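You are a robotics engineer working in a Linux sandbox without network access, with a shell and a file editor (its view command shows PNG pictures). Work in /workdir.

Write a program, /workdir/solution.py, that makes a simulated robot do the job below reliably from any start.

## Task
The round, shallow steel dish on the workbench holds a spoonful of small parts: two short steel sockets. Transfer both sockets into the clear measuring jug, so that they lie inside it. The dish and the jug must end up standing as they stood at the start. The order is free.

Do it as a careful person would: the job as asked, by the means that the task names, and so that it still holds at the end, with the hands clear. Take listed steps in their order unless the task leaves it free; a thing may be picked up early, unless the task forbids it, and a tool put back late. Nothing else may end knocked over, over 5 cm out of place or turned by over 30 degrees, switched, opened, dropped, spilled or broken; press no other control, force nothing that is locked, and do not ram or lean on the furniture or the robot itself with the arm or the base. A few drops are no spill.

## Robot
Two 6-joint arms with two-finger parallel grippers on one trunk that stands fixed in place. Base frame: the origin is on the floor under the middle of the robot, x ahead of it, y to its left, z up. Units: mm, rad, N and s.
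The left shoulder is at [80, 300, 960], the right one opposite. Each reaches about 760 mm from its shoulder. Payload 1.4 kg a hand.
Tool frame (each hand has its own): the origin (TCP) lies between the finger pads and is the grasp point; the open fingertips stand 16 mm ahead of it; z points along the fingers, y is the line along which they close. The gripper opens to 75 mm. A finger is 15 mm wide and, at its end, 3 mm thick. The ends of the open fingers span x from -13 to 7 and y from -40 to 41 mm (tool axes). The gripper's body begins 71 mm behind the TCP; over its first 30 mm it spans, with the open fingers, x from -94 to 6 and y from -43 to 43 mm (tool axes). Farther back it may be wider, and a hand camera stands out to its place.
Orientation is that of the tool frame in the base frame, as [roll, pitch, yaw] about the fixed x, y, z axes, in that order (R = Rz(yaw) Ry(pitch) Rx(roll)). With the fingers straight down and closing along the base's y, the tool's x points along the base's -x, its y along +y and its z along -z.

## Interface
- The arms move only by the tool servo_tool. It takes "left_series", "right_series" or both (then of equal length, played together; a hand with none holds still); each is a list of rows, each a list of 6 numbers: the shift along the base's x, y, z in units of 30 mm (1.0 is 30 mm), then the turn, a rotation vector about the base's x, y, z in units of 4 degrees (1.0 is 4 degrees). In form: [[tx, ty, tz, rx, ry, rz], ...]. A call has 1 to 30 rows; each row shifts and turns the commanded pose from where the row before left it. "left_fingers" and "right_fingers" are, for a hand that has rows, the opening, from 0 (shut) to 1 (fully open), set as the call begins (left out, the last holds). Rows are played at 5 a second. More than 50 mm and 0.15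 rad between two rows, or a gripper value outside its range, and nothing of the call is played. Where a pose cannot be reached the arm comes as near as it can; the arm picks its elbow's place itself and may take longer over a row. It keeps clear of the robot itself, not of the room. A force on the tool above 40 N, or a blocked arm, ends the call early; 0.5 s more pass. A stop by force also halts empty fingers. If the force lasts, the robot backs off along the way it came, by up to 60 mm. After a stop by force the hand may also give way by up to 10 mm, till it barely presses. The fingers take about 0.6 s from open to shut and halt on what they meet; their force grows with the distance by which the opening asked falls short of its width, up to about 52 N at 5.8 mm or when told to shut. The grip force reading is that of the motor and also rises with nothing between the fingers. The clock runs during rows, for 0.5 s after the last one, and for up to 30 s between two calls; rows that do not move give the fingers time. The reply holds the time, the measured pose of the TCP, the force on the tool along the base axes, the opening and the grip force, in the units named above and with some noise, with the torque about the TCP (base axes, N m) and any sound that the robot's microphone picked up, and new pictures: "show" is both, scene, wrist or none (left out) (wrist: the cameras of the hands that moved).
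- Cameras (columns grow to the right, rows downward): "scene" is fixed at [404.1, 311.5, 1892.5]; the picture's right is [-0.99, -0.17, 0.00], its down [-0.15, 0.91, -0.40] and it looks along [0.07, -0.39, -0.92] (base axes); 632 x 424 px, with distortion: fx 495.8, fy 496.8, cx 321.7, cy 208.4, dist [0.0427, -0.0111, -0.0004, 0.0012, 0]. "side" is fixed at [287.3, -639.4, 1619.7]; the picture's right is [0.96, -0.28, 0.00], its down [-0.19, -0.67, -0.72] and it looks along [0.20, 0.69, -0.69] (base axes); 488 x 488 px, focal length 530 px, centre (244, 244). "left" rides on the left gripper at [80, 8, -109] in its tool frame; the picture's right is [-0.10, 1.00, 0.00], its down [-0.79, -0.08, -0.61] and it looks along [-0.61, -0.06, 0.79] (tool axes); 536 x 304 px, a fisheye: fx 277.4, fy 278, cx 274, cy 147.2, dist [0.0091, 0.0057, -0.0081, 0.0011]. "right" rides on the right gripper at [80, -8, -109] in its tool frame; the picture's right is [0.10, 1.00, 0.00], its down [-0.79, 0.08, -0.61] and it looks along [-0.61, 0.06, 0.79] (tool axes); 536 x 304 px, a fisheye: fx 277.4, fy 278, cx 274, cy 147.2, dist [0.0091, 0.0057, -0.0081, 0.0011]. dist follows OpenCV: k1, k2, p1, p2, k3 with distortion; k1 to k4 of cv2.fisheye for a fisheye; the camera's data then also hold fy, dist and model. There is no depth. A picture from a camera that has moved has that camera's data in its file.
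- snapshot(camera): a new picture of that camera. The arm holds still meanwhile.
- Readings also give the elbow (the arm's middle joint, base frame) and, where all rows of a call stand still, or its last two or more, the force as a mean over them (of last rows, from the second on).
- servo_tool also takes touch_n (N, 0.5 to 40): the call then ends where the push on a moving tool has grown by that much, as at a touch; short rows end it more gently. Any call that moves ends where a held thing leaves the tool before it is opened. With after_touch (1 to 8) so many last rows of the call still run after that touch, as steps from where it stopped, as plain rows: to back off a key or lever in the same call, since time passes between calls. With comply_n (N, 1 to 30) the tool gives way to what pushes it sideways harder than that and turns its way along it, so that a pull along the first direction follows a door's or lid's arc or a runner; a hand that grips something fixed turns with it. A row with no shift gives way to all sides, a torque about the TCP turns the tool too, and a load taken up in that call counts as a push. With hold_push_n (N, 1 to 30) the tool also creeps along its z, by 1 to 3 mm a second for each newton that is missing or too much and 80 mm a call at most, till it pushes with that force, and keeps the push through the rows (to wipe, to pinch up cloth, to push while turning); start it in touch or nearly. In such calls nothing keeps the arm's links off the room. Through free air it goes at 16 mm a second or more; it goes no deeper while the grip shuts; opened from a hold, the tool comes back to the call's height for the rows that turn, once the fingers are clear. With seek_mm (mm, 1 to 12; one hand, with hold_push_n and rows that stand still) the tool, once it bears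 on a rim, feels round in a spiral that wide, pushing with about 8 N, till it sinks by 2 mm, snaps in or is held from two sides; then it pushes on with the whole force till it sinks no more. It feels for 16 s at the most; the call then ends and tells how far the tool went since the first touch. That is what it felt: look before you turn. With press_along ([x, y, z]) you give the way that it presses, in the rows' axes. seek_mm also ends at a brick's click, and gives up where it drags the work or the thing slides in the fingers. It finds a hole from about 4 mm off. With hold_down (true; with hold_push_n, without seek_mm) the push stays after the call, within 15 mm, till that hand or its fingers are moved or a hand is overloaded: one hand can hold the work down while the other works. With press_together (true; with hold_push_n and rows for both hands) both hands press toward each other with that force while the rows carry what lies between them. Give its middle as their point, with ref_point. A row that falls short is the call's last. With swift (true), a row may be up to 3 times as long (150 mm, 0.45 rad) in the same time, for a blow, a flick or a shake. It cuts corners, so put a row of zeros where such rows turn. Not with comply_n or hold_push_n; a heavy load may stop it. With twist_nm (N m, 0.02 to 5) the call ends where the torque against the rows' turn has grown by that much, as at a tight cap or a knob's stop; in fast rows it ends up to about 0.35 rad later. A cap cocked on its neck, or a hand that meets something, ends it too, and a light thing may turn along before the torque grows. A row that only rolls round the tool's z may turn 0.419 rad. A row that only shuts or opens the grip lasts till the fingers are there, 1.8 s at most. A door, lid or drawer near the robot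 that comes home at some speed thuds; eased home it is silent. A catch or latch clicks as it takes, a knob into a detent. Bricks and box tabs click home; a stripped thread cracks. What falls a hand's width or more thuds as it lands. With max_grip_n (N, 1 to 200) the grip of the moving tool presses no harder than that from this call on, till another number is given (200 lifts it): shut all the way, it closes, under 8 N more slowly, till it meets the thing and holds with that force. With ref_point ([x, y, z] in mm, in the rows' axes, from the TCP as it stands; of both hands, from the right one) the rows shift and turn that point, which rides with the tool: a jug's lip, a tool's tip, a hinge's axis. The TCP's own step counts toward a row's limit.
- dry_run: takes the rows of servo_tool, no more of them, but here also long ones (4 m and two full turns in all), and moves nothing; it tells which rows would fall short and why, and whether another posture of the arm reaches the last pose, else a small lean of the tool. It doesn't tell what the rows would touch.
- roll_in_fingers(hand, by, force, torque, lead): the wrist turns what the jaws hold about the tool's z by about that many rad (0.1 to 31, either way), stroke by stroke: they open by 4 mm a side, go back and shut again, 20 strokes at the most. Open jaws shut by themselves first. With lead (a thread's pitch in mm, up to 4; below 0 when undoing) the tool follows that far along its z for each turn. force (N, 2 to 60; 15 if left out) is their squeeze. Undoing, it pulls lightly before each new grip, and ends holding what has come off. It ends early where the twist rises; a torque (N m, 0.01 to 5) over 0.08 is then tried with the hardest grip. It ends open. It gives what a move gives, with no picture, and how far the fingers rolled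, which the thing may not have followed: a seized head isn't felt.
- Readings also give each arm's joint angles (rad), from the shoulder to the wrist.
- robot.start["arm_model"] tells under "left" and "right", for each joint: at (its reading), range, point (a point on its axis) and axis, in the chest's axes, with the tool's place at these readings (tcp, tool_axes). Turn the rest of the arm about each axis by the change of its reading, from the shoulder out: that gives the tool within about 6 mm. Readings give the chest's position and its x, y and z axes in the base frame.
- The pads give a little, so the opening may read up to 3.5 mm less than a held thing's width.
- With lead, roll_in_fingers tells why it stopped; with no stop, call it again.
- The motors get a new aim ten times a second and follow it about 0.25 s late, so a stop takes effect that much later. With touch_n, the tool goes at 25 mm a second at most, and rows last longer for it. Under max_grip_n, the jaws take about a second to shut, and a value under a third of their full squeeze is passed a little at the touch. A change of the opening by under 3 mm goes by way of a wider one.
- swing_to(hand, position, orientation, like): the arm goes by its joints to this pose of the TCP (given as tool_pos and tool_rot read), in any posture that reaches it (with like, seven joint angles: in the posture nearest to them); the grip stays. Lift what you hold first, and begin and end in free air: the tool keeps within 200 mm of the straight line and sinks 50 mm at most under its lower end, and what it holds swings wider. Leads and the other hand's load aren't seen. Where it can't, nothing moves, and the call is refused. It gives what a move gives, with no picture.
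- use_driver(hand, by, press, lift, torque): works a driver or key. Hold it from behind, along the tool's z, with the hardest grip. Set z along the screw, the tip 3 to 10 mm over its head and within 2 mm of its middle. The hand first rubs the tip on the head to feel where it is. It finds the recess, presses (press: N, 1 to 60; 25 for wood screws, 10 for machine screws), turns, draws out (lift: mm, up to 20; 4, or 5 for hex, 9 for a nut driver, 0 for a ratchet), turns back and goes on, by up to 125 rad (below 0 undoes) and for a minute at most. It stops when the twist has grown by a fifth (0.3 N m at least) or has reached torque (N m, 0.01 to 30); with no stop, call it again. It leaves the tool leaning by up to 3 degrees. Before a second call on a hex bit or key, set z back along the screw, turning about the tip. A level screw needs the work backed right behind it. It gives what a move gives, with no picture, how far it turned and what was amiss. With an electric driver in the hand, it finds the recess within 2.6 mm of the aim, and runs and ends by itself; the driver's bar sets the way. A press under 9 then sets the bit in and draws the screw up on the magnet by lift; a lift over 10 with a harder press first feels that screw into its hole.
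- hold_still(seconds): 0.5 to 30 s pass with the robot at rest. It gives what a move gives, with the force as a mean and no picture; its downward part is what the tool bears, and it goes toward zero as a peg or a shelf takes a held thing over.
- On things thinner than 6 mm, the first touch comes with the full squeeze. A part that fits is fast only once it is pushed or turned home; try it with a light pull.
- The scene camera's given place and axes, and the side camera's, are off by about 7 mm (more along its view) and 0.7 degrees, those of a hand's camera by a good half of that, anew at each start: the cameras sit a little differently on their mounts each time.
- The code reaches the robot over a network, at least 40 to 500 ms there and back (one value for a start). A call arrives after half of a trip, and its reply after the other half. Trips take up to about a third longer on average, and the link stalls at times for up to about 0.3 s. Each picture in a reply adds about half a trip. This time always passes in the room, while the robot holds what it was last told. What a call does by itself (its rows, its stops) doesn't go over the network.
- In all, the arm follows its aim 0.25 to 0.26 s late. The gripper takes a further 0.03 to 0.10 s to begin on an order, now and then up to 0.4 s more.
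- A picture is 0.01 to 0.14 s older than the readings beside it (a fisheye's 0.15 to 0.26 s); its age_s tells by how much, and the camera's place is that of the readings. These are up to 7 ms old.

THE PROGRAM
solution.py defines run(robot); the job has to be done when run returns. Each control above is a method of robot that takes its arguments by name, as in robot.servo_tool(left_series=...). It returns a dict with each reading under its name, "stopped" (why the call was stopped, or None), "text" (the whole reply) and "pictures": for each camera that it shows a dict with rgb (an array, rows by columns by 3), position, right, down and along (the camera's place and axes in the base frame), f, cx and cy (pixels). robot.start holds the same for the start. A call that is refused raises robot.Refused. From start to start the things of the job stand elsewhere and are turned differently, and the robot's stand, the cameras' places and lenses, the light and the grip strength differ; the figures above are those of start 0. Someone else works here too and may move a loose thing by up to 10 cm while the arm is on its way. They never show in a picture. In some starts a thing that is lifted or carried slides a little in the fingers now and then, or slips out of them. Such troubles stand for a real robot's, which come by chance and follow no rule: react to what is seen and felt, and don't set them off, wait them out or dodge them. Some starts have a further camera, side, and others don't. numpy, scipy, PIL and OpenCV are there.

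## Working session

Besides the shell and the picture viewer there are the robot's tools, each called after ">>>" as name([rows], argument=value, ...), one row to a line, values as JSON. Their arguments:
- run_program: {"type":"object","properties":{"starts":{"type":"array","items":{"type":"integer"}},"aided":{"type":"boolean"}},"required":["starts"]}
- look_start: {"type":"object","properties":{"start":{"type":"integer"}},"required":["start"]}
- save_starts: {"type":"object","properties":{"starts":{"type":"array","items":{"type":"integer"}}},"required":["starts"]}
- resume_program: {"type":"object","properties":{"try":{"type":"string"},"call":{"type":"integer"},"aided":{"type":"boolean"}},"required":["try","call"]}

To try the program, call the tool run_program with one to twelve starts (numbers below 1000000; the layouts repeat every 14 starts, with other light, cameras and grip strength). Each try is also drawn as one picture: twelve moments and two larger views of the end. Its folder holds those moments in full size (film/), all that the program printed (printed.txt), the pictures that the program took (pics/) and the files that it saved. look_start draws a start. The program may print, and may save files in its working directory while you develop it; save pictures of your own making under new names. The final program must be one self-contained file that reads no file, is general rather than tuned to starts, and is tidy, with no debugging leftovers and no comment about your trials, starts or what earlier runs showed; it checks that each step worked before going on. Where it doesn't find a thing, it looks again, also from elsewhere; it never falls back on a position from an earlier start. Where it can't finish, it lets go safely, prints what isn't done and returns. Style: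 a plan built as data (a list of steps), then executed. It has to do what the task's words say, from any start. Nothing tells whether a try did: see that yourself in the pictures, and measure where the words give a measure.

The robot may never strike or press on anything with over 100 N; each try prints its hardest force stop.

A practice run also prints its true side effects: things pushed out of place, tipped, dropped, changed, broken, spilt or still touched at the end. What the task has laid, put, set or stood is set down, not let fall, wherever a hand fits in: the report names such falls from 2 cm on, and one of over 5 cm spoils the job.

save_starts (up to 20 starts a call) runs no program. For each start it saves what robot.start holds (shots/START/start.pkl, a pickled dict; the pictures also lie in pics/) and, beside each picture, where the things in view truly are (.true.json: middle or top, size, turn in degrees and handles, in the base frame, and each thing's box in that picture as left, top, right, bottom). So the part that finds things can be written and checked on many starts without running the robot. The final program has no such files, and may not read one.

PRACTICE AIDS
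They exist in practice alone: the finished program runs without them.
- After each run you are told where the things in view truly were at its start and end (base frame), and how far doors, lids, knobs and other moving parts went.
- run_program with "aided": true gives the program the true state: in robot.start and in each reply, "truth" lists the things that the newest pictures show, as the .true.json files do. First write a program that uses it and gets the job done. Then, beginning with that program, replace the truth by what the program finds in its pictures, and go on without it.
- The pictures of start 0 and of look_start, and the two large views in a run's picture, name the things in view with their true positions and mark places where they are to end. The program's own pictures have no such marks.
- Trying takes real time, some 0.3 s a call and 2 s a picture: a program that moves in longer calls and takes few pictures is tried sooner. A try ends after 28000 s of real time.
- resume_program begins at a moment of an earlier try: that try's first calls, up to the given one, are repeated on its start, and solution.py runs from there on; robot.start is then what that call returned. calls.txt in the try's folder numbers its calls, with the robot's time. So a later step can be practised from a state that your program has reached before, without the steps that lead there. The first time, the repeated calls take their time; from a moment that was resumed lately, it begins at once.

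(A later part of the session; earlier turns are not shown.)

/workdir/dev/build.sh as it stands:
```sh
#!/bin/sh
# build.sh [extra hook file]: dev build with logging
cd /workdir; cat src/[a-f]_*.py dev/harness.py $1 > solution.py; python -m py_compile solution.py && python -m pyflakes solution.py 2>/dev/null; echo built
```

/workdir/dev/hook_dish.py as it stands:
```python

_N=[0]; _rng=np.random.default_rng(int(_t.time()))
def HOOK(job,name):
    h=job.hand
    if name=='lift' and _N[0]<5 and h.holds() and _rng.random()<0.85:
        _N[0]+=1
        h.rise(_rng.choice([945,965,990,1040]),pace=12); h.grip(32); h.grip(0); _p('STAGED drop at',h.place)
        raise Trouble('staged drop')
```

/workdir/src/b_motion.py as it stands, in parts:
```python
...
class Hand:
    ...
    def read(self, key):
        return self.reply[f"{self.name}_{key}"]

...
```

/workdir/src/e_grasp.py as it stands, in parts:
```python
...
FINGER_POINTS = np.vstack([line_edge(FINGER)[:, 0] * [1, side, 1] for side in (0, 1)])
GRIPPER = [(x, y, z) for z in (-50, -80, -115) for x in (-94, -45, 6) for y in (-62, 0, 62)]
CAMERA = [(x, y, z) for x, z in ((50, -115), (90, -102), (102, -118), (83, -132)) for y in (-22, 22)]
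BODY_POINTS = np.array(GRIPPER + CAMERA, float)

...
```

>>> run_program(starts=[57,60,63,64,71,72], aided=true)

```text
start 57: the program ran to its end; ended at 428 s after 141 calls; force stops 0; side effects: none; picture: runs/020_start57/film.png
truly, at the start (base frame, mm): socket middle [610.0, 189.0, 908.0], turned -180.0 degrees; measuring jug middle [639.0, -83.0, 952.0], turned 78.0 degrees; socket middle [610.0, 239.0, 908.0], turned -180.0 degrees; steel parts dish middle [620.0, 214.0, 901.0], turned 180.0 degrees; vernier caliper middle [645.0, 500.0, 882.0], turned -90.0 degrees; caliper slide middle [655.0, 566.0, 884.0], slid to 20.0 (shut 0.0, open 150.0); parts scale tare button middle [840.0, 315.0, 899.0], slid to -0.0 (shut 0.0, open 2.0); middle workbench drawer middle [745.0, -50.0, 755.0], slid to 0.0 (shut 0.0, open 565.0)
truly, at the end (base frame, mm): socket middle [619.0, -73.0, 896.0], turned -118.0 degrees; measuring jug middle [639.0, -83.0, 952.0], turned 78.0 degrees; socket middle [689.0, 24.0, 894.0], turned -52.0 degrees; vernier caliper middle [645.0, 500.0, 882.0], turned -90.0 degrees; caliper slide middle [655.0, 566.0, 884.0], slid to 20.0 (shut 0.0, open 150.0); steel parts dish middle [620.0, 214.0, 901.0], turned -180.0 degrees
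truly, parts that move: caliper slide slides from 0 (shut) to 150 (open) mm: 20 at the start, 20 to 20 on the way, 20 at the end; parts scale tare button slides from 0 (shut) to 2 (open) mm: -0 at the start, -0 to -0 on the way, -0 at the end; middle workbench drawer slides from 0 (shut) to 565 (open) mm: 0 at the start, 0 to 0 on the way, 0 at the end; left workbench drawer slides from 0 (shut) to 565 (open) mm: 0 at the start, 0 to 0 on the way, 0 at the end
close_in: a socket is no longer where it was seen
carry: staged drop
plan_grasp: the socket is out of the hands' reach
plan_grasp: the socket is out of the hands' reach
plan_grasp: the socket is out of the hands' reach
plan_grasp: the socket is out of the hands' reach
plan_grasp: the socket is out of the hands' reach
plan_grasp: the socket is out of the hands' reach
plan_grasp: the socket is out of the hands' reach
plan_grasp: the socket is out of the hands' reach
plan_grasp: the socket is out of the hands' reach
plan_grasp: the socket is out of the hands' reach
plan_grasp: the socket is out of the hands' reach
plan_grasp: the socket is out of the hands' reach
Not done: pick up the second socket; put the second socket into the jug.

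start 60: the program ran to its end; ended at 383 s after 140 calls; force stops 0; side effects: none; picture: runs/020_start60/film.png
truly, at the start (base frame, mm): socket middle [589.0, 95.0, 908.0], turned -180.0 degrees; measuring jug middle [612.0, -165.0, 952.0], turned 178.0 degrees; socket middle [589.0, 145.0, 908.0], turned -180.0 degrees; steel parts dish middle [599.0, 120.0, 901.0], turned 180.0 degrees; vernier caliper middle [695.0, 450.0, 882.0], turned -90.0 degrees; caliper slide middle [705.0, 516.0, 884.0], slid to 20.0 (shut 0.0, open 150.0); sanding block middle [805.0, -150.0, 895.0], turned -100.0 degrees
truly, at the end (base frame, mm): socket middle [622.0, -30.0, 891.0], turned 106.0 degrees; measuring jug middle [612.0, -164.0, 952.0], turned 179.0 degrees; socket middle [609.0, -149.0, 898.0], turned -80.0 degrees; caliper slide middle [705.0, 516.0, 884.0], slid to 20.0 (shut 0.0, open 150.0); vernier caliper middle [695.0, 450.0, 882.0], turned -90.0 degrees
truly, parts that move: caliper slide slides from 0 (shut) to 150 (open) mm: 20 at the start, 20 to 20 on the way, 20 at the end; parts scale tare button slides from 0 (shut) to 2 (open) mm: -0 at the start, -0 to -0 on the way, -0 at the end; middle workbench drawer slides from 0 (shut) to 565 (open) mm: 0 at the start, 0 to 0 on the way, 0 at the end; left workbench drawer slides from 0 (shut) to 565 (open) mm: 0 at the start, 0 to 0 on the way, 0 at the end
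carry: staged drop
plan_grasp: the socket is out of the hands' reach
plan_grasp: the socket is out of the hands' reach
plan_grasp: the socket is out of the hands' reach
plan_grasp: the socket is out of the hands' reach
plan_grasp: the socket is out of the hands' reach
plan_grasp: the socket is out of the hands' reach
plan_grasp: the socket is out of the hands' reach
plan_grasp: the socket is out of the hands' reach
plan_grasp: the socket is out of the hands' reach
plan_grasp: the socket is out of the hands' reach
plan_grasp: the socket is out of the hands' reach
plan_grasp: the socket is out of the hands' reach
plan_grasp: the socket is out of the hands' reach
Not done: pick up the second socket; put the second socket into the jug.

start 63: the program ran to its end; ended at 331 s after 122 calls; force stops 0; side effects: none; picture: runs/020_start63/film.png
truly, at the start (base frame, mm): socket middle [610.0, 204.0, 908.0], turned -180.0 degrees; measuring jug middle [568.0, -111.0, 952.0], turned 152.0 degrees; socket middle [610.0, 254.0, 908.0], turned -180.0 degrees; steel parts dish middle [620.0, 229.0, 901.0], turned 180.0 degrees; vernier caliper middle [645.0, 500.0, 882.0], turned -90.0 degrees; caliper slide middle [655.0, 566.0, 884.0], slid to 20.0 (shut 0.0, open 150.0); parts scale tare button middle [840.0, 315.0, 899.0], slid to -0.0 (shut 0.0, open 2.0); middle workbench drawer middle [745.0, -50.0, 755.0], slid to 0.0 (shut 0.0, open 565.0)
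truly, at the end (base frame, mm): socket middle [553.0, -123.0, 895.0], turned -109.0 degrees; measuring jug middle [568.0, -112.0, 952.0], turned 152.0 degrees; socket middle [557.0, -99.0, 894.0], turned 55.0 degrees; vernier caliper middle [645.0, 500.0, 882.0], turned -90.0 degrees; caliper slide middle [655.0, 566.0, 884.0], slid to 20.0 (shut 0.0, open 150.0); steel parts dish middle [620.0, 229.0, 901.0], turned -180.0 degrees
truly, parts that move: caliper slide slides from 0 (shut) to 150 (open) mm: 20 at the start, 20 to 20 on the way, 20 at the end; parts scale tare button slides from 0 (shut) to 2 (open) mm: -0 at the start, -0 to -0 on the way, -0 at the end; middle workbench drawer slides from 0 (shut) to 565 (open) mm: 0 at the start, 0 to 0 on the way, 0 at the end; left workbench drawer slides from 0 (shut) to 565 (open) mm: 0 at the start, 0 to 0 on the way, 0 at the end
carry: staged drop
carry: staged drop
carry: staged drop
grip: no socket is between the fingers
withdraw: a move ended early: out of reach
Both sockets lie in the jug.

start 64: the program ran to its end; ended at 364 s after 138 calls; force stops 0; side effects: none; picture: runs/020_start64/film.png
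truly, at the start (base frame, mm): socket middle [610.0, 219.0, 908.0], turned -180.0 degrees; measuring jug middle [588.0, -89.0, 952.0], turned 41.0 degrees; socket middle [610.0, 269.0, 908.0], turned -180.0 degrees; steel parts dish middle [620.0, 244.0, 901.0], turned 180.0 degrees; vernier caliper middle [645.0, 500.0, 882.0], turned -90.0 degrees; caliper slide middle [655.0, 566.0, 884.0], slid to 20.0 (shut 0.0, open 150.0); parts scale tare button middle [840.0, 315.0, 899.0], slid to -0.0 (shut 0.0, open 2.0); middle workbench drawer middle [745.0, -50.0, 755.0], slid to 0.0 (shut 0.0, open 565.0)
truly, at the end (base frame, mm): socket middle [549.0, -105.0, 895.0], turned -52.0 degrees; measuring jug middle [588.0, -89.0, 952.0], turned 41.0 degrees; socket middle [568.0, -123.0, 894.0], turned -170.0 degrees; vernier caliper middle [645.0, 500.0, 882.0], turned -90.0 degrees; caliper slide middle [655.0, 566.0, 884.0], slid to 20.0 (shut 0.0, open 150.0); steel parts dish middle [620.0, 244.0, 901.0], turned 180.0 degrees
truly, parts that move: caliper slide slides from 0 (shut) to 150 (open) mm: 20 at the start, 20 to 20 on the way, 20 at the end; parts scale tare button slides from 0 (shut) to 2 (open) mm: -0 at the start, -0 to -0 on the way, -0 at the end; middle workbench drawer slides from 0 (shut) to 565 (open) mm: 0 at the start, 0 to 0 on the way, 0 at the end; left workbench drawer slides from 0 (shut) to 565 (open) mm: 0 at the start, 0 to 0 on the way, 0 at the end
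carry: staged drop
carry: staged drop
grip: no socket is between the fingers
carry: staged drop
grip: no socket is between the fingers
Both sockets lie in the jug.

start 71: the program ran to its end; ended at 304 s after 103 calls; force stops 0; side effects: none; picture: runs/020_start71/film.png
truly, at the start (base frame, mm): socket middle [610.0, 189.0, 908.0], turned -180.0 degrees; measuring jug middle [639.0, -83.0, 952.0], turned 78.0 degrees; socket middle [610.0, 239.0, 908.0], turned -180.0 degrees; steel parts dish middle [620.0, 214.0, 901.0], turned 180.0 degrees; vernier caliper middle [645.0, 500.0, 882.0], turned -90.0 degrees; caliper slide middle [655.0, 566.0, 884.0], slid to 20.0 (shut 0.0, open 150.0); parts scale tare button middle [840.0, 315.0, 899.0], slid to -0.0 (shut 0.0, open 2.0); middle workbench drawer middle [745.0, -50.0, 755.0], slid to 0.0 (shut 0.0, open 565.0)
truly, at the end (base frame, mm): socket middle [628.0, -81.0, 895.0], turned -137.0 degrees; measuring jug middle [641.0, -82.0, 952.0], turned 73.0 degrees; socket middle [619.0, -112.0, 894.0], turned -88.0 degrees; vernier caliper middle [645.0, 500.0, 882.0], turned -90.0 degrees; caliper slide middle [655.0, 566.0, 884.0], slid to 20.0 (shut 0.0, open 150.0); steel parts dish middle [620.0, 214.0, 901.0], turned -180.0 degrees
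truly, parts that move: caliper slide slides from 0 (shut) to 150 (open) mm: 20 at the start, 20 to 20 on the way, 20 at the end; parts scale tare button slides from 0 (shut) to 2 (open) mm: -0 at the start, -0 to -0 on the way, -0 at the end; middle workbench drawer slides from 0 (shut) to 565 (open) mm: 0 at the start, 0 to 0 on the way, 0 at the end; left workbench drawer slides from 0 (shut) to 565 (open) mm: 0 at the start, 0 to 0 on the way, 0 at the end
carry: staged drop
carry: staged drop
carry: staged drop
Both sockets lie in the jug.

start 72: the program ran to its end; ended at 561 s after 188 calls; force stops 0; side effects: none; picture: runs/020_start72/film.png
truly, at the start (base frame, mm): socket middle [610.0, 39.0, 908.0], turned -180.0 degrees; measuring jug middle [563.0, -251.0, 952.0], turned -5.0 degrees; socket middle [610.0, 89.0, 908.0], turned -180.0 degrees; vernier caliper middle [645.0, 450.0, 882.0], turned -90.0 degrees; steel parts dish middle [620.0, 64.0, 901.0], turned 180.0 degrees; caliper slide middle [655.0, 516.0, 884.0], slid to 20.0 (shut 0.0, open 150.0); left workbench drawer middle [745.0, 505.0, 755.0], slid to 0.0 (shut 0.0, open 565.0)
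truly, at the end (base frame, mm): socket middle [532.0, -249.0, 895.0], turned 59.0 degrees; measuring jug middle [563.0, -251.0, 952.0], turned -5.0 degrees; socket middle [617.0, -125.0, 894.0], turned -43.0 degrees; caliper slide middle [655.0, 516.0, 884.0], slid to 20.0 (shut 0.0, open 150.0); vernier caliper middle [645.0, 450.0, 882.0], turned -90.0 degrees
truly, parts that move: caliper slide slides from 0 (shut) to 150 (open) mm: 20 at the start, 20 to 20 on the way, 20 at the end; left workbench drawer slides from 0 (shut) to 565 (open) mm: 0 at the start, 0 to 0 on the way, 0 at the end; parts scale tare button slides from 0 (shut) to 2 (open) mm: -0 at the start, -0 to -0 on the way, -0 at the end; middle workbench drawer slides from 0 (shut) to 565 (open) mm: 0 at the start, 0 to 0 on the way, 0 at the end
close_in: a socket is no longer where it was seen
carry: staged drop
grip: no socket is between the fingers
carry: staged drop
grip: no socket is between the fingers
carry: staged drop
plan_grasp: the socket is out of the hands' reach
plan_grasp: the socket is out of the hands' reach
plan_grasp: the socket is out of the hands' reach
plan_grasp: the socket is out of the hands' reach
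plan_grasp: the socket is out of the hands' reach
plan_grasp: the socket is out of the hands' reach
plan_grasp: the socket is out of the hands' reach
plan_grasp: the socket is out of the hands' reach
Not done: pick up the second socket; put the second socket into the jug.
```

```bash
cd /workdir; python dev/gr.py '020_*' | cut -c1-260 | awk '!/socket is o/ || !s[substr($0,1,40)]++'; grep -B6 -A4 "out of reach" runs/020_start63/trace.txt | cut -c1-220; grep -ho "'short': [0-9.]*" runs/020*/trace.txt | sort | uniq -c | sort -k3 -n | tail
```

```text
/workdir/runs/020_start57
[([610,189,908],0),([610,239,908],0)] S [[[613.5,198.0],1.35,0.93,0.32],[[615.0,250.5],1.25,0.89,0.3]] G[608.9 198.9 915.8] 44.0 8.5 swing 0.0 gone [[0.93,1.0],[0.86,1.0],[0.92,1.0],[0.8,1.0]] at[612.1 198.4 917.8] L28 gap 22.4
[([619,-73,896],72),([610,239,908],0)] S [[[615.0,250.5],1.36,0.88,0.35]] G[609.8 245.4 915.8] 57.0 10.0 swing 0.01 !close_in a socket is no lo gone [[0.85,1.0],[0.13,1.0]]
[([619,-73,896],72),([649,192,908],0)] S [[[660.0,204.0],0.95,0.52,0.33]] G[649.2 211.3 912.1] 53.0 7.5 swing -0.01 gone [[0.4,1.0],[0.45,1.0]] at[651.6 210.3 914.2] L38 gap 20.3 !carry staged drop
[([619,-73,896],72),([689,24,894],180)] S [[[658.5,209.5],0.45,0.45,0.02]] stray [[694.0,30.0,891.0],0.79] !plan_grasp the socket is o G[649.2 211.3 912.1] 53.0 7.5 swing -0.01
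/workdir/runs/020_start60
[([589,95,908],0),([589,145,908],0)] S [[[579.5,101.0],1.28,0.84,0.33],[[579.5,153.5],1.14,0.86,0.27]] G[574.8 154.3 915.8] 49.0 10.0 swing 0.0 gone [[0.83,0.89],[0.87,1.0],[0.84,0.93],[0.94,1.0]] at[574.3 155.2 914.4] L28 gap 22.2
[([589,95,908],0),([609,-149,898],180)] S [[[579.5,101.0],1.39,0.83,0.37]] G[576.1 108.7 915.6] 56.0 8.5 swing -0.01 gone [[0.81,1.0],[0.84,1.0]] at[575.7 106.5 911.6] L32 gap 25.0 !carry staged drop
[([622,-30,891],90),([609,-149,898],180)] S [[[593.0,75.5],0.29,0.26,0.08]] stray [[610.0,-24.0,891.0],0.74] !plan_grasp the socket is o G[576.1 108.7 915.6] 56.0 8.5 swing -0.01
/workdir/runs/020_start63
[([610,204,908],0),([610,254,908],0)] S [[[612.0,250.5],1.39,0.89,0.35],[[612.0,198.0],1.15,0.94,0.23]] G[607.2 249.9 915.8] 48.0 10.0 swing 0.0 gone [[0.94,1.0],[0.87,1.0],[0.93,1.0],[0.82,0.99]] at[610.5 252.2 912.9] L28 gap 20.2
[([610,204,908],0),([556,-100,894],90)] S [[[613.0,198.0],1.19,0.94,0.25]] G[608.8 204.9 915.7] 56.0 8.9 swing -0.01 gone [[0.94,1.0],[0.95,1.0]] at[608.8 205.8 915.8] L30 gap 22.2 !carry staged drop
[([617,-6,894],180),([556,-100,894],90)] S [[[656.5,204.0],0.52,0.52,0.02]] stray [[622.0,-14.0,891.0],0.76] G[616.6 -5.4 896.5] 68.0 21.0 swing -0.51 at[619.6  -6.7 901. ] L50 gap 22.2 !carry staged drop
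[([587,99,891],90),([556,-100,894],90)] S [[[656.5,204.0],0.52,0.52,0.02]] stray [[586.0,96.0,891.0],0.79] G[581.5 94.5 898.8] 62.0 14.1 swing 0.01 at[583.8  94.7 900. ] L28 gap 25.5 !carry staged drop
[([600,91,891],90),([556,-100,894],90)] S [[[656.5,204.0],0.53,0.53,0.02]] stray [[600.0,86.0,891.0],0.78] G[591.7 80.1 896.5] 68.0 21.0 swing 0.0 at[599.5  81.2 908.2] L50 gap 32.2 !grip no socket is between !withdraw a move ended earl
[([609,80,891],90),([556,-100,894],90)] S [[[662.5,201.5],0.46,0.46,0.03]] stray [[608.0,76.0,891.0],0.78] G[599.7 70.3 894.5] 68.0 21.0 swing 0.0 at[605.   71.5 908.3] L50 gap 27.5
/workdir/runs/020_start64
[([610,219,908],0),([610,269,908],0)] S [[[625.0,281.0],1.27,0.93,0.29],[[625.0,228.5],1.24,0.91,0.29]] G[620.3 280.7 915.8] 49.0 10.2 swing 0.0 gone [[0.94,1.0],[0.92,1.0],[0.97,1.0],[0.87,1.0]] at[622.4 281.3 916.1] L28 gap 19.9
[([610,219,908],0),([569,-123,894],90)] S [[[623.5,230.0],1.38,0.98,0.32]] G[619.6 236.5 915.8] 56.0 8.6 swing -0.01 gone [[0.97,1.0],[0.97,1.0]] at[624.4 234.  913.3] L28 gap 21.8 !carry staged drop
[([634,94,894],180),([569,-123,894],90)] S [[[668.5,239.0],0.5,0.5,0.02]] stray [[650.0,102.0,891.0],0.78] G[643.3 103.2 898.1] 66.0 17.9 swing 0.0 at[645.4 102.1 897.7] L38 gap 22.1 !carry staged drop
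[([626,99,891],90),([569,-123,894],90)] S [[[668.5,239.0],0.5,0.49,0.02]] stray [[646.0,110.0,891.0],0.81] G[638.6 109.2 898.1] 62.0 15.0 swing 0.0 at[643.  107.1 901.9] L38 gap 12.0 !grip no socket is between
[([620,95,891],76),([569,-123,894],90)] S [[[668.5,239.0],0.53,0.53,0.02]] stray [[638.0,100.0,891.0],0.81] G[630.7 98.8 895.9] 68.0 21.0 swing 0.51 at[632.9  97.5 897.6] L40 gap 27.3 !carry staged drop
[([575,54,891],90),([569,-123,894],90)] S [[[668.5,239.0],0.48,0.48,0.02]] stray [[592.0,56.0,891.0],0.79] G[587.5 58.1 898.6] 68.0 21.0 swing 0.0 at[592.6  54.8 899.7] L32 gap 12.0 !grip no socket is between
[([561,47,891],90),([569,-123,894],90)] S [[[668.5,237.5],0.48,0.48,0.02]] stray [[580.0,50.0,891.0],0.79] G[569.5 51.7 894.2] 68.0 21.0 swing -0.76 at[575.2  57.8 903.4] L52 gap 24.8
/workdir/runs/020_start71
[([610,189,908],0),([610,239,908],0)] S [[[606.5,181.0],1.61,0.94,0.41],[[609.5,233.5],1.33,0.92,0.32]] G[601.9 182. 915.8] 44.0 8.4 swing 0.0 gone [[0.98,1.0],[0.89,1.0],[0.97,1.0],[0.9,1.0]] at[605.1 179.3 913.4] L28 gap 21.8
[([627,-87,895],76),([610,239,908],0)] S [[[609.5,233.5],1.5,0.89,0.39]] G[604.2 228.6 915.8] 57.0 10.0 swing 0.01 gone [[0.94,1.0],[0.92,1.0]] at[608.5 229.  913.4] L28 gap 20.0 !carry staged drop
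[([627,-87,895],76),([695,72,894],180)] S [[[657.5,203.5],0.41,0.4,0.02]] stray [[694.0,64.0,891.0],0.77] G[683. 64.9 896.2] 62.0 14.4 swing 0.0 at[686.3  64.3 895.8] L52 gap 19.9 !carry staged drop
[([627,-87,895],76),([541,32,890],90)] S [[[651.5,190.0],0.42,0.42,0.02]] stray [[538.0,26.0,891.0],0.81] G[534.8 27.8 898.8] 68.0 21.0 swing 0.0 at[538.6  26.2 899.9] L28 gap 27.1 !carry staged drop
[([627,-87,895],76),([662,38,890],90)] S [[[650.0,187.0],0.43,0.43,0.02]] stray [[656.0,30.0,891.0],0.74] G[647.2 34. 896.8] 68.0 21.0 swing 0.0 at[649.8  29.9 894.9] L48 gap 22.8
/workdir/runs/020_start72
[([610,39,908],0),([610,89,908],0)] S [[[599.0,88.0],1.15,0.83,0.28],[[596.0,37.0],0.99,0.85,0.19]] G[592. 89.7 915.3] 46.0 7.9 swing 0.0 !close_in a socket is no lo gone [[0.19,0.84]]
[([610,39,908],0),([647,71,908],0)] S [[[596.0,37.0],1.05,0.91,0.19],[[636.5,68.5],0.81,0.56,0.25]] G[588.9 41.6 914.9] 48.0 9.0 swing -0.0 gone [[0.83,1.0],[0.58,1.0],[0.88,1.0],[0.53,0.99]] at[590.   41.2 916.4] L40 gap 25.3
[([532,-249,895],90),([647,71,908],0)] S [[[636.5,68.5],0.81,0.52,0.27]] G[626.2 67.2 911.1] 58.0 11.0 swing 0.01 gone [[0.59,1.0],[0.59,1.0]] at[629.5  63.9 911.5] L46 gap 22.6 !carry staged drop
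[([532,-249,895],90),([629,-47,890],90)] S [[[645.5,47.5],0.41,0.41,0.02]] stray [[618.0,-50.0,891.0],0.81] G[614.1 -57.8 898.1] 57.0 10.0 swing 0.01 at[616.9 -58.1 899.6] L38 gap 0.1 !grip no socket is between
[([532,-249,895],90),([662,-59,890],90)] S [[[641.0,43.0],0.43,0.43,0.02]] stray [[652.0,-62.0,891.0],0.79] G[643.4 -66.5 894.8] 66.0 17.5 swing 0.0 at[648.6 -67.9 901.1] L48 gap 19.9 !carry staged drop
[([532,-249,895],90),([564,-88,890],90)] S [[[641.0,43.0],0.43,0.43,0.02]] stray [[554.0,-90.0,891.0],0.79] G[546.9 -84.4 897.1] 68.0 19.9 swing 0.0 at[546.3 -89.8 903.6] L46 gap 32.3 !grip no socket is between
[([532,-249,895],90),([563,-90,890],90)] S [[[648.5,55.0],0.43,0.43,0.03]] stray [[554.0,-92.0,891.0],0.8] G[544. -90.3 894.5] 68.0 21.0 swing 0.51 at[547.3 -97.  901.2] L50 gap 26.1 !carry staged drop
[([532,-249,895],90),([617,-125,894],180)] S [[[648.5,55.0],0.43,0.43,0.02]] stray [[608.0,-130.0,891.0],0.78] !plan_grasp the socket is o G[544. -90.3 894.5] 68.0 21.0 swing 0.51
   grip r 252.1 at [591.6  80.  908.8] trail [-0.5 -1.5 19.6] lean 50 q4 0.85 F [-7.6, -5.3, 2.7] gap 68.1   [([600.0, 91.0, 891.0], 90), ([556.0, -100.0, 894.0], 90)]
   grip r 253.7 at [595.7  82.1 908.4] trail [ 3.6  0.5 26.6] lean 50 q4 0.853 F [-0.6, -1.0, 5.2] gap 68.1   [([600.0, 91.0, 891.0], 90), ([556.0, -100.0, 894.0], 90)]
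   grip r 255.7 at [599.5  81.2 908.2] trail [ 7.4 -0.4 26.4] lean 50 q4 0.85 F [-6.5, -4.1, 3.1] gap 32.2   [([608.0, 80.0, 892.0], 89), ([556.0, -100.0, 894.0], 90)]
TROUBLE grip no socket is between the fingers
grip {'short': 0.0} drift [ 1.  -3.   0.1]
   withdraw r 257.6 at [601.5  80.4 911.1] trail [0. 0. 0.] lean 54 q4 0.848 F [0.4, -0.6, 0.2] gap 68.4 STOP None  [([609.0, 80.0, 891.0], 90), ([556.0, -100.0, 894.0], 90)]
TROUBLE withdraw a move ended early: out of reach
   withdraw r 261.1 at [602.   78.6 984.7] trail [  0.5  -1.8 -15.3] lean 60 q4 0.764 F [0.1, 0.3, -2.4] gap 68.4   [([609.0, 80.0, 891.0], 90), ([556.0, -100.0, 894.0], 90)]
   withdraw r 264.9 at [ 334.1 -107.2 1019.5] trail [ 3.3  3.7 -0.5] lean 20 q4 1.564 F [3.0, 1.8, 1.8] gap 68.4   [([609.0, 80.0, 891.0], 90), ([556.0, -100.0, 894.0], 90)]
   withdraw r 269.1 at [ 276.  -454.6  989.1] trail [ 0.  -1.6 -1. ] lean 6 q4 1.737 F [1.9, -0.3, 0.2] gap 68.4   [([609.0, 80.0, 891.0], 90), ([556.0, -100.0, 894.0], 90)]
withdraw {'short': 0.01} drift [ 1.  -3.   0.1]
     81 'short': 0.0
     76 'short': 0.01
     35 'short': 0.02
     19 'short': 0.03
     35 'short': 0.04
     15 'short': 0.05
```

```bash
cd /workdir; python - <<'E'
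def sub(path,old,new):
    s=open(path).read(); assert s.count(old)==1,(path,old,s.count(old)); open(path,'w').write(s.replace(old,new))
sub('src/e_grasp.py','''GRIPPER = [(x, y, z) for z in (-50, -80, -115) for x in (-94, -45, 6) for y in (-62, 0, 62)]
''','''KNUCKLES = [(6, y, -50) for y in (-60, 0, 60)]
GRIPPER = [(x, y, z) for z in (-71, -115) for x in (-94, -45, 6) for y in (-50, 0, 50)]
''')
sub('src/e_grasp.py','np.array(GRIPPER + CAMERA, float)','np.array(KNUCKLES + GRIPPER + CAMERA, float)')
E
sh dev/build.sh dev/hook_dish.py
```

```text
built
```

>>> run_program(starts=[41,45,46,47,73,74,75,76], aided=true)

```text
start 41: the program ran to its end; ended at 272 s after 109 calls; force stops 0; side effects: none; picture: runs/021_start41/film.png
truly, at the start (base frame, mm): socket middle [671.0, 145.0, 908.0], turned -180.0 degrees; measuring jug middle [683.0, -118.0, 952.0], turned -95.0 degrees; socket middle [671.0, 195.0, 908.0], turned -180.0 degrees; steel parts dish middle [681.0, 170.0, 901.0], turned 180.0 degrees; vernier caliper middle [645.0, 500.0, 882.0], turned -90.0 degrees; caliper slide middle [655.0, 566.0, 884.0], slid to 20.0 (shut 0.0, open 150.0); parts scale tare button middle [840.0, 315.0, 899.0], slid to -0.0 (shut 0.0, open 2.0); middle workbench drawer middle [745.0, -50.0, 755.0], slid to 0.0 (shut 0.0, open 565.0)
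truly, at the end (base frame, mm): socket middle [700.0, -135.0, 896.0], turned 140.0 degrees; measuring jug middle [683.0, -117.0, 952.0], turned -95.0 degrees; socket middle [658.0, -108.0, 894.0], turned 27.0 degrees; vernier caliper middle [645.0, 500.0, 882.0], turned -90.0 degrees; caliper slide middle [655.0, 566.0, 884.0], slid to 20.0 (shut 0.0, open 150.0)
truly, parts that move: caliper slide slides from 0 (shut) to 150 (open) mm: 20 at the start, 20 to 20 on the way, 20 at the end; parts scale tare button slides from 0 (shut) to 2 (open) mm: -0 at the start, -0 to -0 on the way, -0 at the end; middle workbench drawer slides from 0 (shut) to 565 (open) mm: 0 at the start, 0 to 0 on the way, 0 at the end; left workbench drawer slides from 0 (shut) to 565 (open) mm: 0 at the start, 0 to 0 on the way, 0 at the end
lift: staged drop
lift: staged drop
lift: staged drop
lift: staged drop
lift: staged drop
grip: no socket is between the fingers
Both sockets lie in the jug.

start 45: the program ran to its end; ended at 293 s after 120 calls; force stops 0; side effects: none; picture: runs/021_start45/film.png
truly, at the start (base frame, mm): socket middle [586.0, 195.0, 908.0], turned -180.0 degrees; measuring jug middle [610.0, 33.0, 952.0], turned -34.0 degrees; socket middle [586.0, 245.0, 908.0], turned -180.0 degrees; steel parts dish middle [596.0, 220.0, 901.0], turned 180.0 degrees; vernier caliper middle [695.0, 550.0, 882.0], turned -90.0 degrees; caliper slide middle [705.0, 616.0, 884.0], slid to 20.0 (shut 0.0, open 150.0)
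truly, at the end (base frame, mm): socket middle [605.0, 43.0, 897.0], turned -26.0 degrees; measuring jug middle [610.0, 33.0, 952.0], turned -34.0 degrees; socket middle [630.0, 39.0, 894.0], turned 85.0 degrees; steel parts dish middle [597.0, 220.0, 901.0], turned -180.0 degrees
truly, parts that move: caliper slide slides from 0 (shut) to 150 (open) mm: 20 at the start, 20 to 20 on the way, 20 at the end; parts scale tare button slides from 0 (shut) to 2 (open) mm: -0 at the start, -0 to -0 on the way, -0 at the end; middle workbench drawer slides from 0 (shut) to 565 (open) mm: 0 at the start, 0 to 0 on the way, 0 at the end; left workbench drawer slides from 0 (shut) to 565 (open) mm: 0 at the start, 0 to 0 on the way, 0 at the end
lift: staged drop
lift: staged drop
close_in: a socket is no longer where it was seen
lift: staged drop
lift: staged drop
lift: staged drop
Both sockets lie in the jug.

start 46: the program ran to its end; ended at 371 s after 160 calls; force stops 0; side effects: none; picture: runs/021_start46/film.png
truly, at the start (base frame, mm): socket middle [589.0, 95.0, 908.0], turned -180.0 degrees; measuring jug middle [612.0, -165.0, 952.0], turned 178.0 degrees; socket middle [589.0, 145.0, 908.0], turned -180.0 degrees; steel parts dish middle [599.0, 120.0, 901.0], turned 180.0 degrees; vernier caliper middle [695.0, 450.0, 882.0], turned -90.0 degrees; caliper slide middle [705.0, 516.0, 884.0], slid to 20.0 (shut 0.0, open 150.0); sanding block middle [805.0, -150.0, 895.0], turned -100.0 degrees
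truly, at the end (base frame, mm): socket middle [636.0, -161.0, 895.0], turned -40.0 degrees; measuring jug middle [612.0, -165.0, 952.0], turned 178.0 degrees; socket middle [621.0, -142.0, 898.0], turned -73.0 degrees; caliper slide middle [705.0, 516.0, 884.0], slid to 20.0 (shut 0.0, open 150.0); vernier caliper middle [695.0, 450.0, 882.0], turned -90.0 degrees
truly, parts that move: caliper slide slides from 0 (shut) to 150 (open) mm: 20 at the start, 20 to 20 on the way, 20 at the end; parts scale tare button slides from 0 (shut) to 2 (open) mm: -0 at the start, -0 to -0 on the way, -0 at the end; middle workbench drawer slides from 0 (shut) to 565 (open) mm: 0 at the start, 0 to 0 on the way, 0 at the end; left workbench drawer slides from 0 (shut) to 565 (open) mm: 0 at the start, 0 to 0 on the way, 0 at the end
grip: no socket is between the fingers
lift: staged drop
lift: staged drop
grip: no socket is between the fingers
lift: staged drop
lift: staged drop
grip: no socket is between the fingers
grip: no socket is between the fingers
lift: staged drop
Both sockets lie in the jug.

start 47: the program ran to its end; ended at 120 s after 55 calls; force stops 0; side effects: none; picture: runs/021_start47/film.png
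truly, at the start (base frame, mm): socket middle [610.0, 242.0, 908.0], turned -180.0 degrees; measuring jug middle [565.0, 75.0, 952.0], turned -39.0 degrees; socket middle [610.0, 292.0, 908.0], turned -180.0 degrees; steel parts dish middle [620.0, 267.0, 901.0], turned 180.0 degrees; vernier caliper middle [645.0, 550.0, 882.0], turned -90.0 degrees; caliper slide middle [655.0, 616.0, 884.0], slid to 20.0 (shut 0.0, open 150.0)
truly, at the end (base frame, mm): socket middle [527.0, 105.0, 896.0], turned 123.0 degrees; measuring jug middle [565.0, 75.0, 952.0], turned -39.0 degrees; socket middle [563.0, 61.0, 894.0], turned -141.0 degrees; steel parts dish middle [620.0, 267.0, 901.0], turned -180.0 degrees; vernier caliper middle [645.0, 550.0, 882.0], turned -90.0 degrees; caliper slide middle [655.0, 616.0, 884.0], slid to 20.0 (shut 0.0, open 150.0)
truly, parts that move: caliper slide slides from 0 (shut) to 150 (open) mm: 20 at the start, 20 to 20 on the way, 20 at the end; parts scale tare button slides from 0 (shut) to 2 (open) mm: -0 at the start, -0 to -0 on the way, -0 at the end; middle workbench drawer slides from 0 (shut) to 565 (open) mm: 0 at the start, 0 to 0 on the way, 0 at the end; left workbench drawer slides from 0 (shut) to 565 (open) mm: 0 at the start, 0 to 0 on the way, 0 at the end
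lift: staged drop
lift: staged drop
Both sockets lie in the jug.

start 73: the program ran to its end; ended at 468 s after 198 calls; force stops 0; side effects: none; picture: runs/021_start73/film.png
truly, at the start (base frame, mm): socket middle [586.0, 195.0, 908.0], turned -180.0 degrees; measuring jug middle [610.0, 33.0, 952.0], turned -34.0 degrees; socket middle [586.0, 245.0, 908.0], turned -180.0 degrees; steel parts dish middle [596.0, 220.0, 901.0], turned 180.0 degrees; vernier caliper middle [695.0, 550.0, 882.0], turned -90.0 degrees; caliper slide middle [705.0, 616.0, 884.0], slid to 20.0 (shut 0.0, open 150.0)
truly, at the end (base frame, mm): socket middle [612.0, 58.0, 898.0], turned -155.0 degrees; measuring jug middle [611.0, 33.0, 952.0], turned -34.0 degrees; socket middle [627.0, 32.0, 894.0], turned 30.0 degrees; steel parts dish middle [596.0, 219.0, 901.0], turned 179.0 degrees
truly, parts that move: caliper slide slides from 0 (shut) to 150 (open) mm: 20 at the start, 20 to 20 on the way, 20 at the end; parts scale tare button slides from 0 (shut) to 2 (open) mm: -0 at the start, -0 to -0 on the way, -0 at the end; middle workbench drawer slides from 0 (shut) to 565 (open) mm: 0 at the start, 0 to 0 on the way, 0 at the end; left workbench drawer slides from 0 (shut) to 565 (open) mm: 0 at the start, 0 to 0 on the way, 0 at the end
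lift: staged drop
grip: no socket is between the fingers
lift: staged drop
lift: staged drop
lift: a move ended early: stopped in row 9 (left hand): the held thing left the tool; the commanded pose is now the measured one
grip: no socket is between the fingers
grip: no socket is between the fingers
grip: no socket is between the fingers
grip: no socket is between the fingers
grip: no socket is between the fingers
lift: staged drop
lift: staged drop
Both sockets lie in the jug.

start 74: the program ran to its end; ended at 359 s after 140 calls; force stops 0; side effects: jug tipped; dish tipped; dish was pushed out of place; jug was pushed out of place; dish is still touched; socket is still touched; picture: runs/021_start74/film.png
truly, at the start (base frame, mm): socket middle [589.0, 95.0, 908.0], turned -180.0 degrees; measuring jug middle [612.0, -165.0, 952.0], turned 178.0 degrees; socket middle [589.0, 145.0, 908.0], turned -180.0 degrees; steel parts dish middle [599.0, 120.0, 901.0], turned 180.0 degrees; vernier caliper middle [695.0, 450.0, 882.0], turned -90.0 degrees; caliper slide middle [705.0, 516.0, 884.0], slid to 20.0 (shut 0.0, open 150.0); sanding block middle [805.0, -150.0, 895.0], turned -100.0 degrees
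truly, at the end (base frame, mm): socket middle [285.0, 443.0, 977.0], turned -145.0 degrees; measuring jug middle [578.0, -280.0, 931.0], turned 162.0 degrees; socket middle [617.0, -243.0, 895.0], turned 116.0 degrees; steel parts dish middle [246.0, 475.0, 946.0], turned -131.0 degrees; caliper slide middle [705.0, 516.0, 884.0], slid to 20.0 (shut 0.0, open 150.0); vernier caliper middle [695.0, 450.0, 882.0], turned -90.0 degrees
truly, parts that move: caliper slide slides from 0 (shut) to 150 (open) mm: 20 at the start, 20 to 20 on the way, 20 at the end; parts scale tare button slides from 0 (shut) to 2 (open) mm: -0 at the start, -0 to -0 on the way, -0 at the end; middle workbench drawer slides from 0 (shut) to 565 (open) mm: 0 at the start, 0 to 0 on the way, 0 at the end; left workbench drawer slides from 0 (shut) to 565 (open) mm: 0 at the start, 0 to 0 on the way, 0 at the end
lift: staged drop
lift: staged drop
lift: staged drop
lift: staged drop
close_in: a pose is out of the arm's reach
close_in: a pose is out of the arm's reach
lift: staged drop
lift: the hand has not risen to carrying height
carry: a move ended early: stopped in row 18 (left hand): the arm was blocked (hand on something outside); the commanded pose is now the measured one
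lift: a move ended early: stopped in row 10 (left hand): the arm was blocked (hand on something outside); the commanded pose is now the measured one
lift: a move ended early: stopped in row 11 (left hand): the arm was blocked (hand on something outside); the commanded pose is now the measured one
lift: the hand has not risen to carrying height
lift: the hand has not risen to carrying height
release: a move ended early: stopped in row 6 (left hand): the arm was blocked (hand on something outside); the commanded pose is now the measured one
put_back: the hand has not risen to carrying height
Not done: put the second socket into the jug.

start 75: the program ran to its end; ended at 304 s after 135 calls; force stops 0; side effects: none; picture: runs/021_start75/film.png
truly, at the start (base frame, mm): socket middle [610.0, 242.0, 908.0], turned -180.0 degrees; measuring jug middle [565.0, 75.0, 952.0], turned -39.0 degrees; socket middle [610.0, 292.0, 908.0], turned -180.0 degrees; steel parts dish middle [620.0, 267.0, 901.0], turned 180.0 degrees; vernier caliper middle [645.0, 550.0, 882.0], turned -90.0 degrees; caliper slide middle [655.0, 616.0, 884.0], slid to 20.0 (shut 0.0, open 150.0)
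truly, at the end (base frame, mm): socket middle [526.0, 69.0, 895.0], turned -137.0 degrees; measuring jug middle [565.0, 75.0, 952.0], turned -39.0 degrees; socket middle [545.0, 84.0, 894.0], turned 66.0 degrees; steel parts dish middle [621.0, 267.0, 901.0], turned -180.0 degrees; vernier caliper middle [645.0, 550.0, 882.0], turned -90.0 degrees; caliper slide middle [655.0, 616.0, 884.0], slid to 20.0 (shut 0.0, open 150.0)
truly, parts that move: caliper slide slides from 0 (shut) to 150 (open) mm: 20 at the start, 20 to 20 on the way, 20 at the end; parts scale tare button slides from 0 (shut) to 2 (open) mm: -0 at the start, -0 to -0 on the way, -0 at the end; middle workbench drawer slides from 0 (shut) to 565 (open) mm: 0 at the start, 0 to 0 on the way, 0 at the end; left workbench drawer slides from 0 (shut) to 565 (open) mm: 0 at the start, 0 to 0 on the way, 0 at the end
lift: staged drop
lift: staged drop
lift: staged drop
grip: no socket is between the fingers
grip: no socket is between the fingers
lift: staged drop
lift: staged drop
grip: no socket is between the fingers
Both sockets lie in the jug.

start 76: the program ran to its end; ended at 479 s after 176 calls; force stops 0; side effects: none; picture: runs/021_start76/film.png
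truly, at the start (base frame, mm): socket middle [618.0, 95.0, 908.0], turned -180.0 degrees; measuring jug middle [667.0, -123.0, 952.0], turned -87.0 degrees; socket middle [618.0, 145.0, 908.0], turned -180.0 degrees; steel parts dish middle [628.0, 120.0, 901.0], turned 180.0 degrees; vernier caliper middle [695.0, 450.0, 882.0], turned -90.0 degrees; caliper slide middle [705.0, 516.0, 884.0], slid to 20.0 (shut 0.0, open 150.0)
truly, at the end (base frame, mm): socket middle [615.0, 78.0, 905.0], turned -91.0 degrees; measuring jug middle [667.0, -123.0, 952.0], turned -87.0 degrees; socket middle [651.0, 106.0, 904.0], turned -40.0 degrees
truly, parts that move: caliper slide slides from 0 (shut) to 150 (open) mm: 20 at the start, 20 to 20 on the way, 20 at the end; parts scale tare button slides from 0 (shut) to 2 (open) mm: -0 at the start, -0 to -0 on the way, -0 at the end; middle workbench drawer slides from 0 (shut) to 565 (open) mm: 0 at the start, 0 to 0 on the way, 0 at the end; left workbench drawer slides from 0 (shut) to 565 (open) mm: 0 at the start, 0 to 0 on the way, 0 at the end
lift: staged drop
lift: a move ended early: stopped in row 12 (left hand): the held thing left the tool; the commanded pose is now the measured one
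lift: staged drop
grip: no socket is between the fingers
lift: staged drop
grip: no socket is between the fingers
close_in: a socket is no longer where it was seen
lift: a move ended early: stopped in row 7 (left hand): the held thing left the tool; the commanded pose is now the measured one
lift: staged drop
grip: no socket is between the fingers
close_in: a socket is no longer where it was seen
grip: no socket is between the fingers
grip: no socket is between the fingers
grip: no socket is between the fingers
Not done: pick up the first socket; put the first socket into the jug; pick up the second socket; put the second socket into the jug.
```

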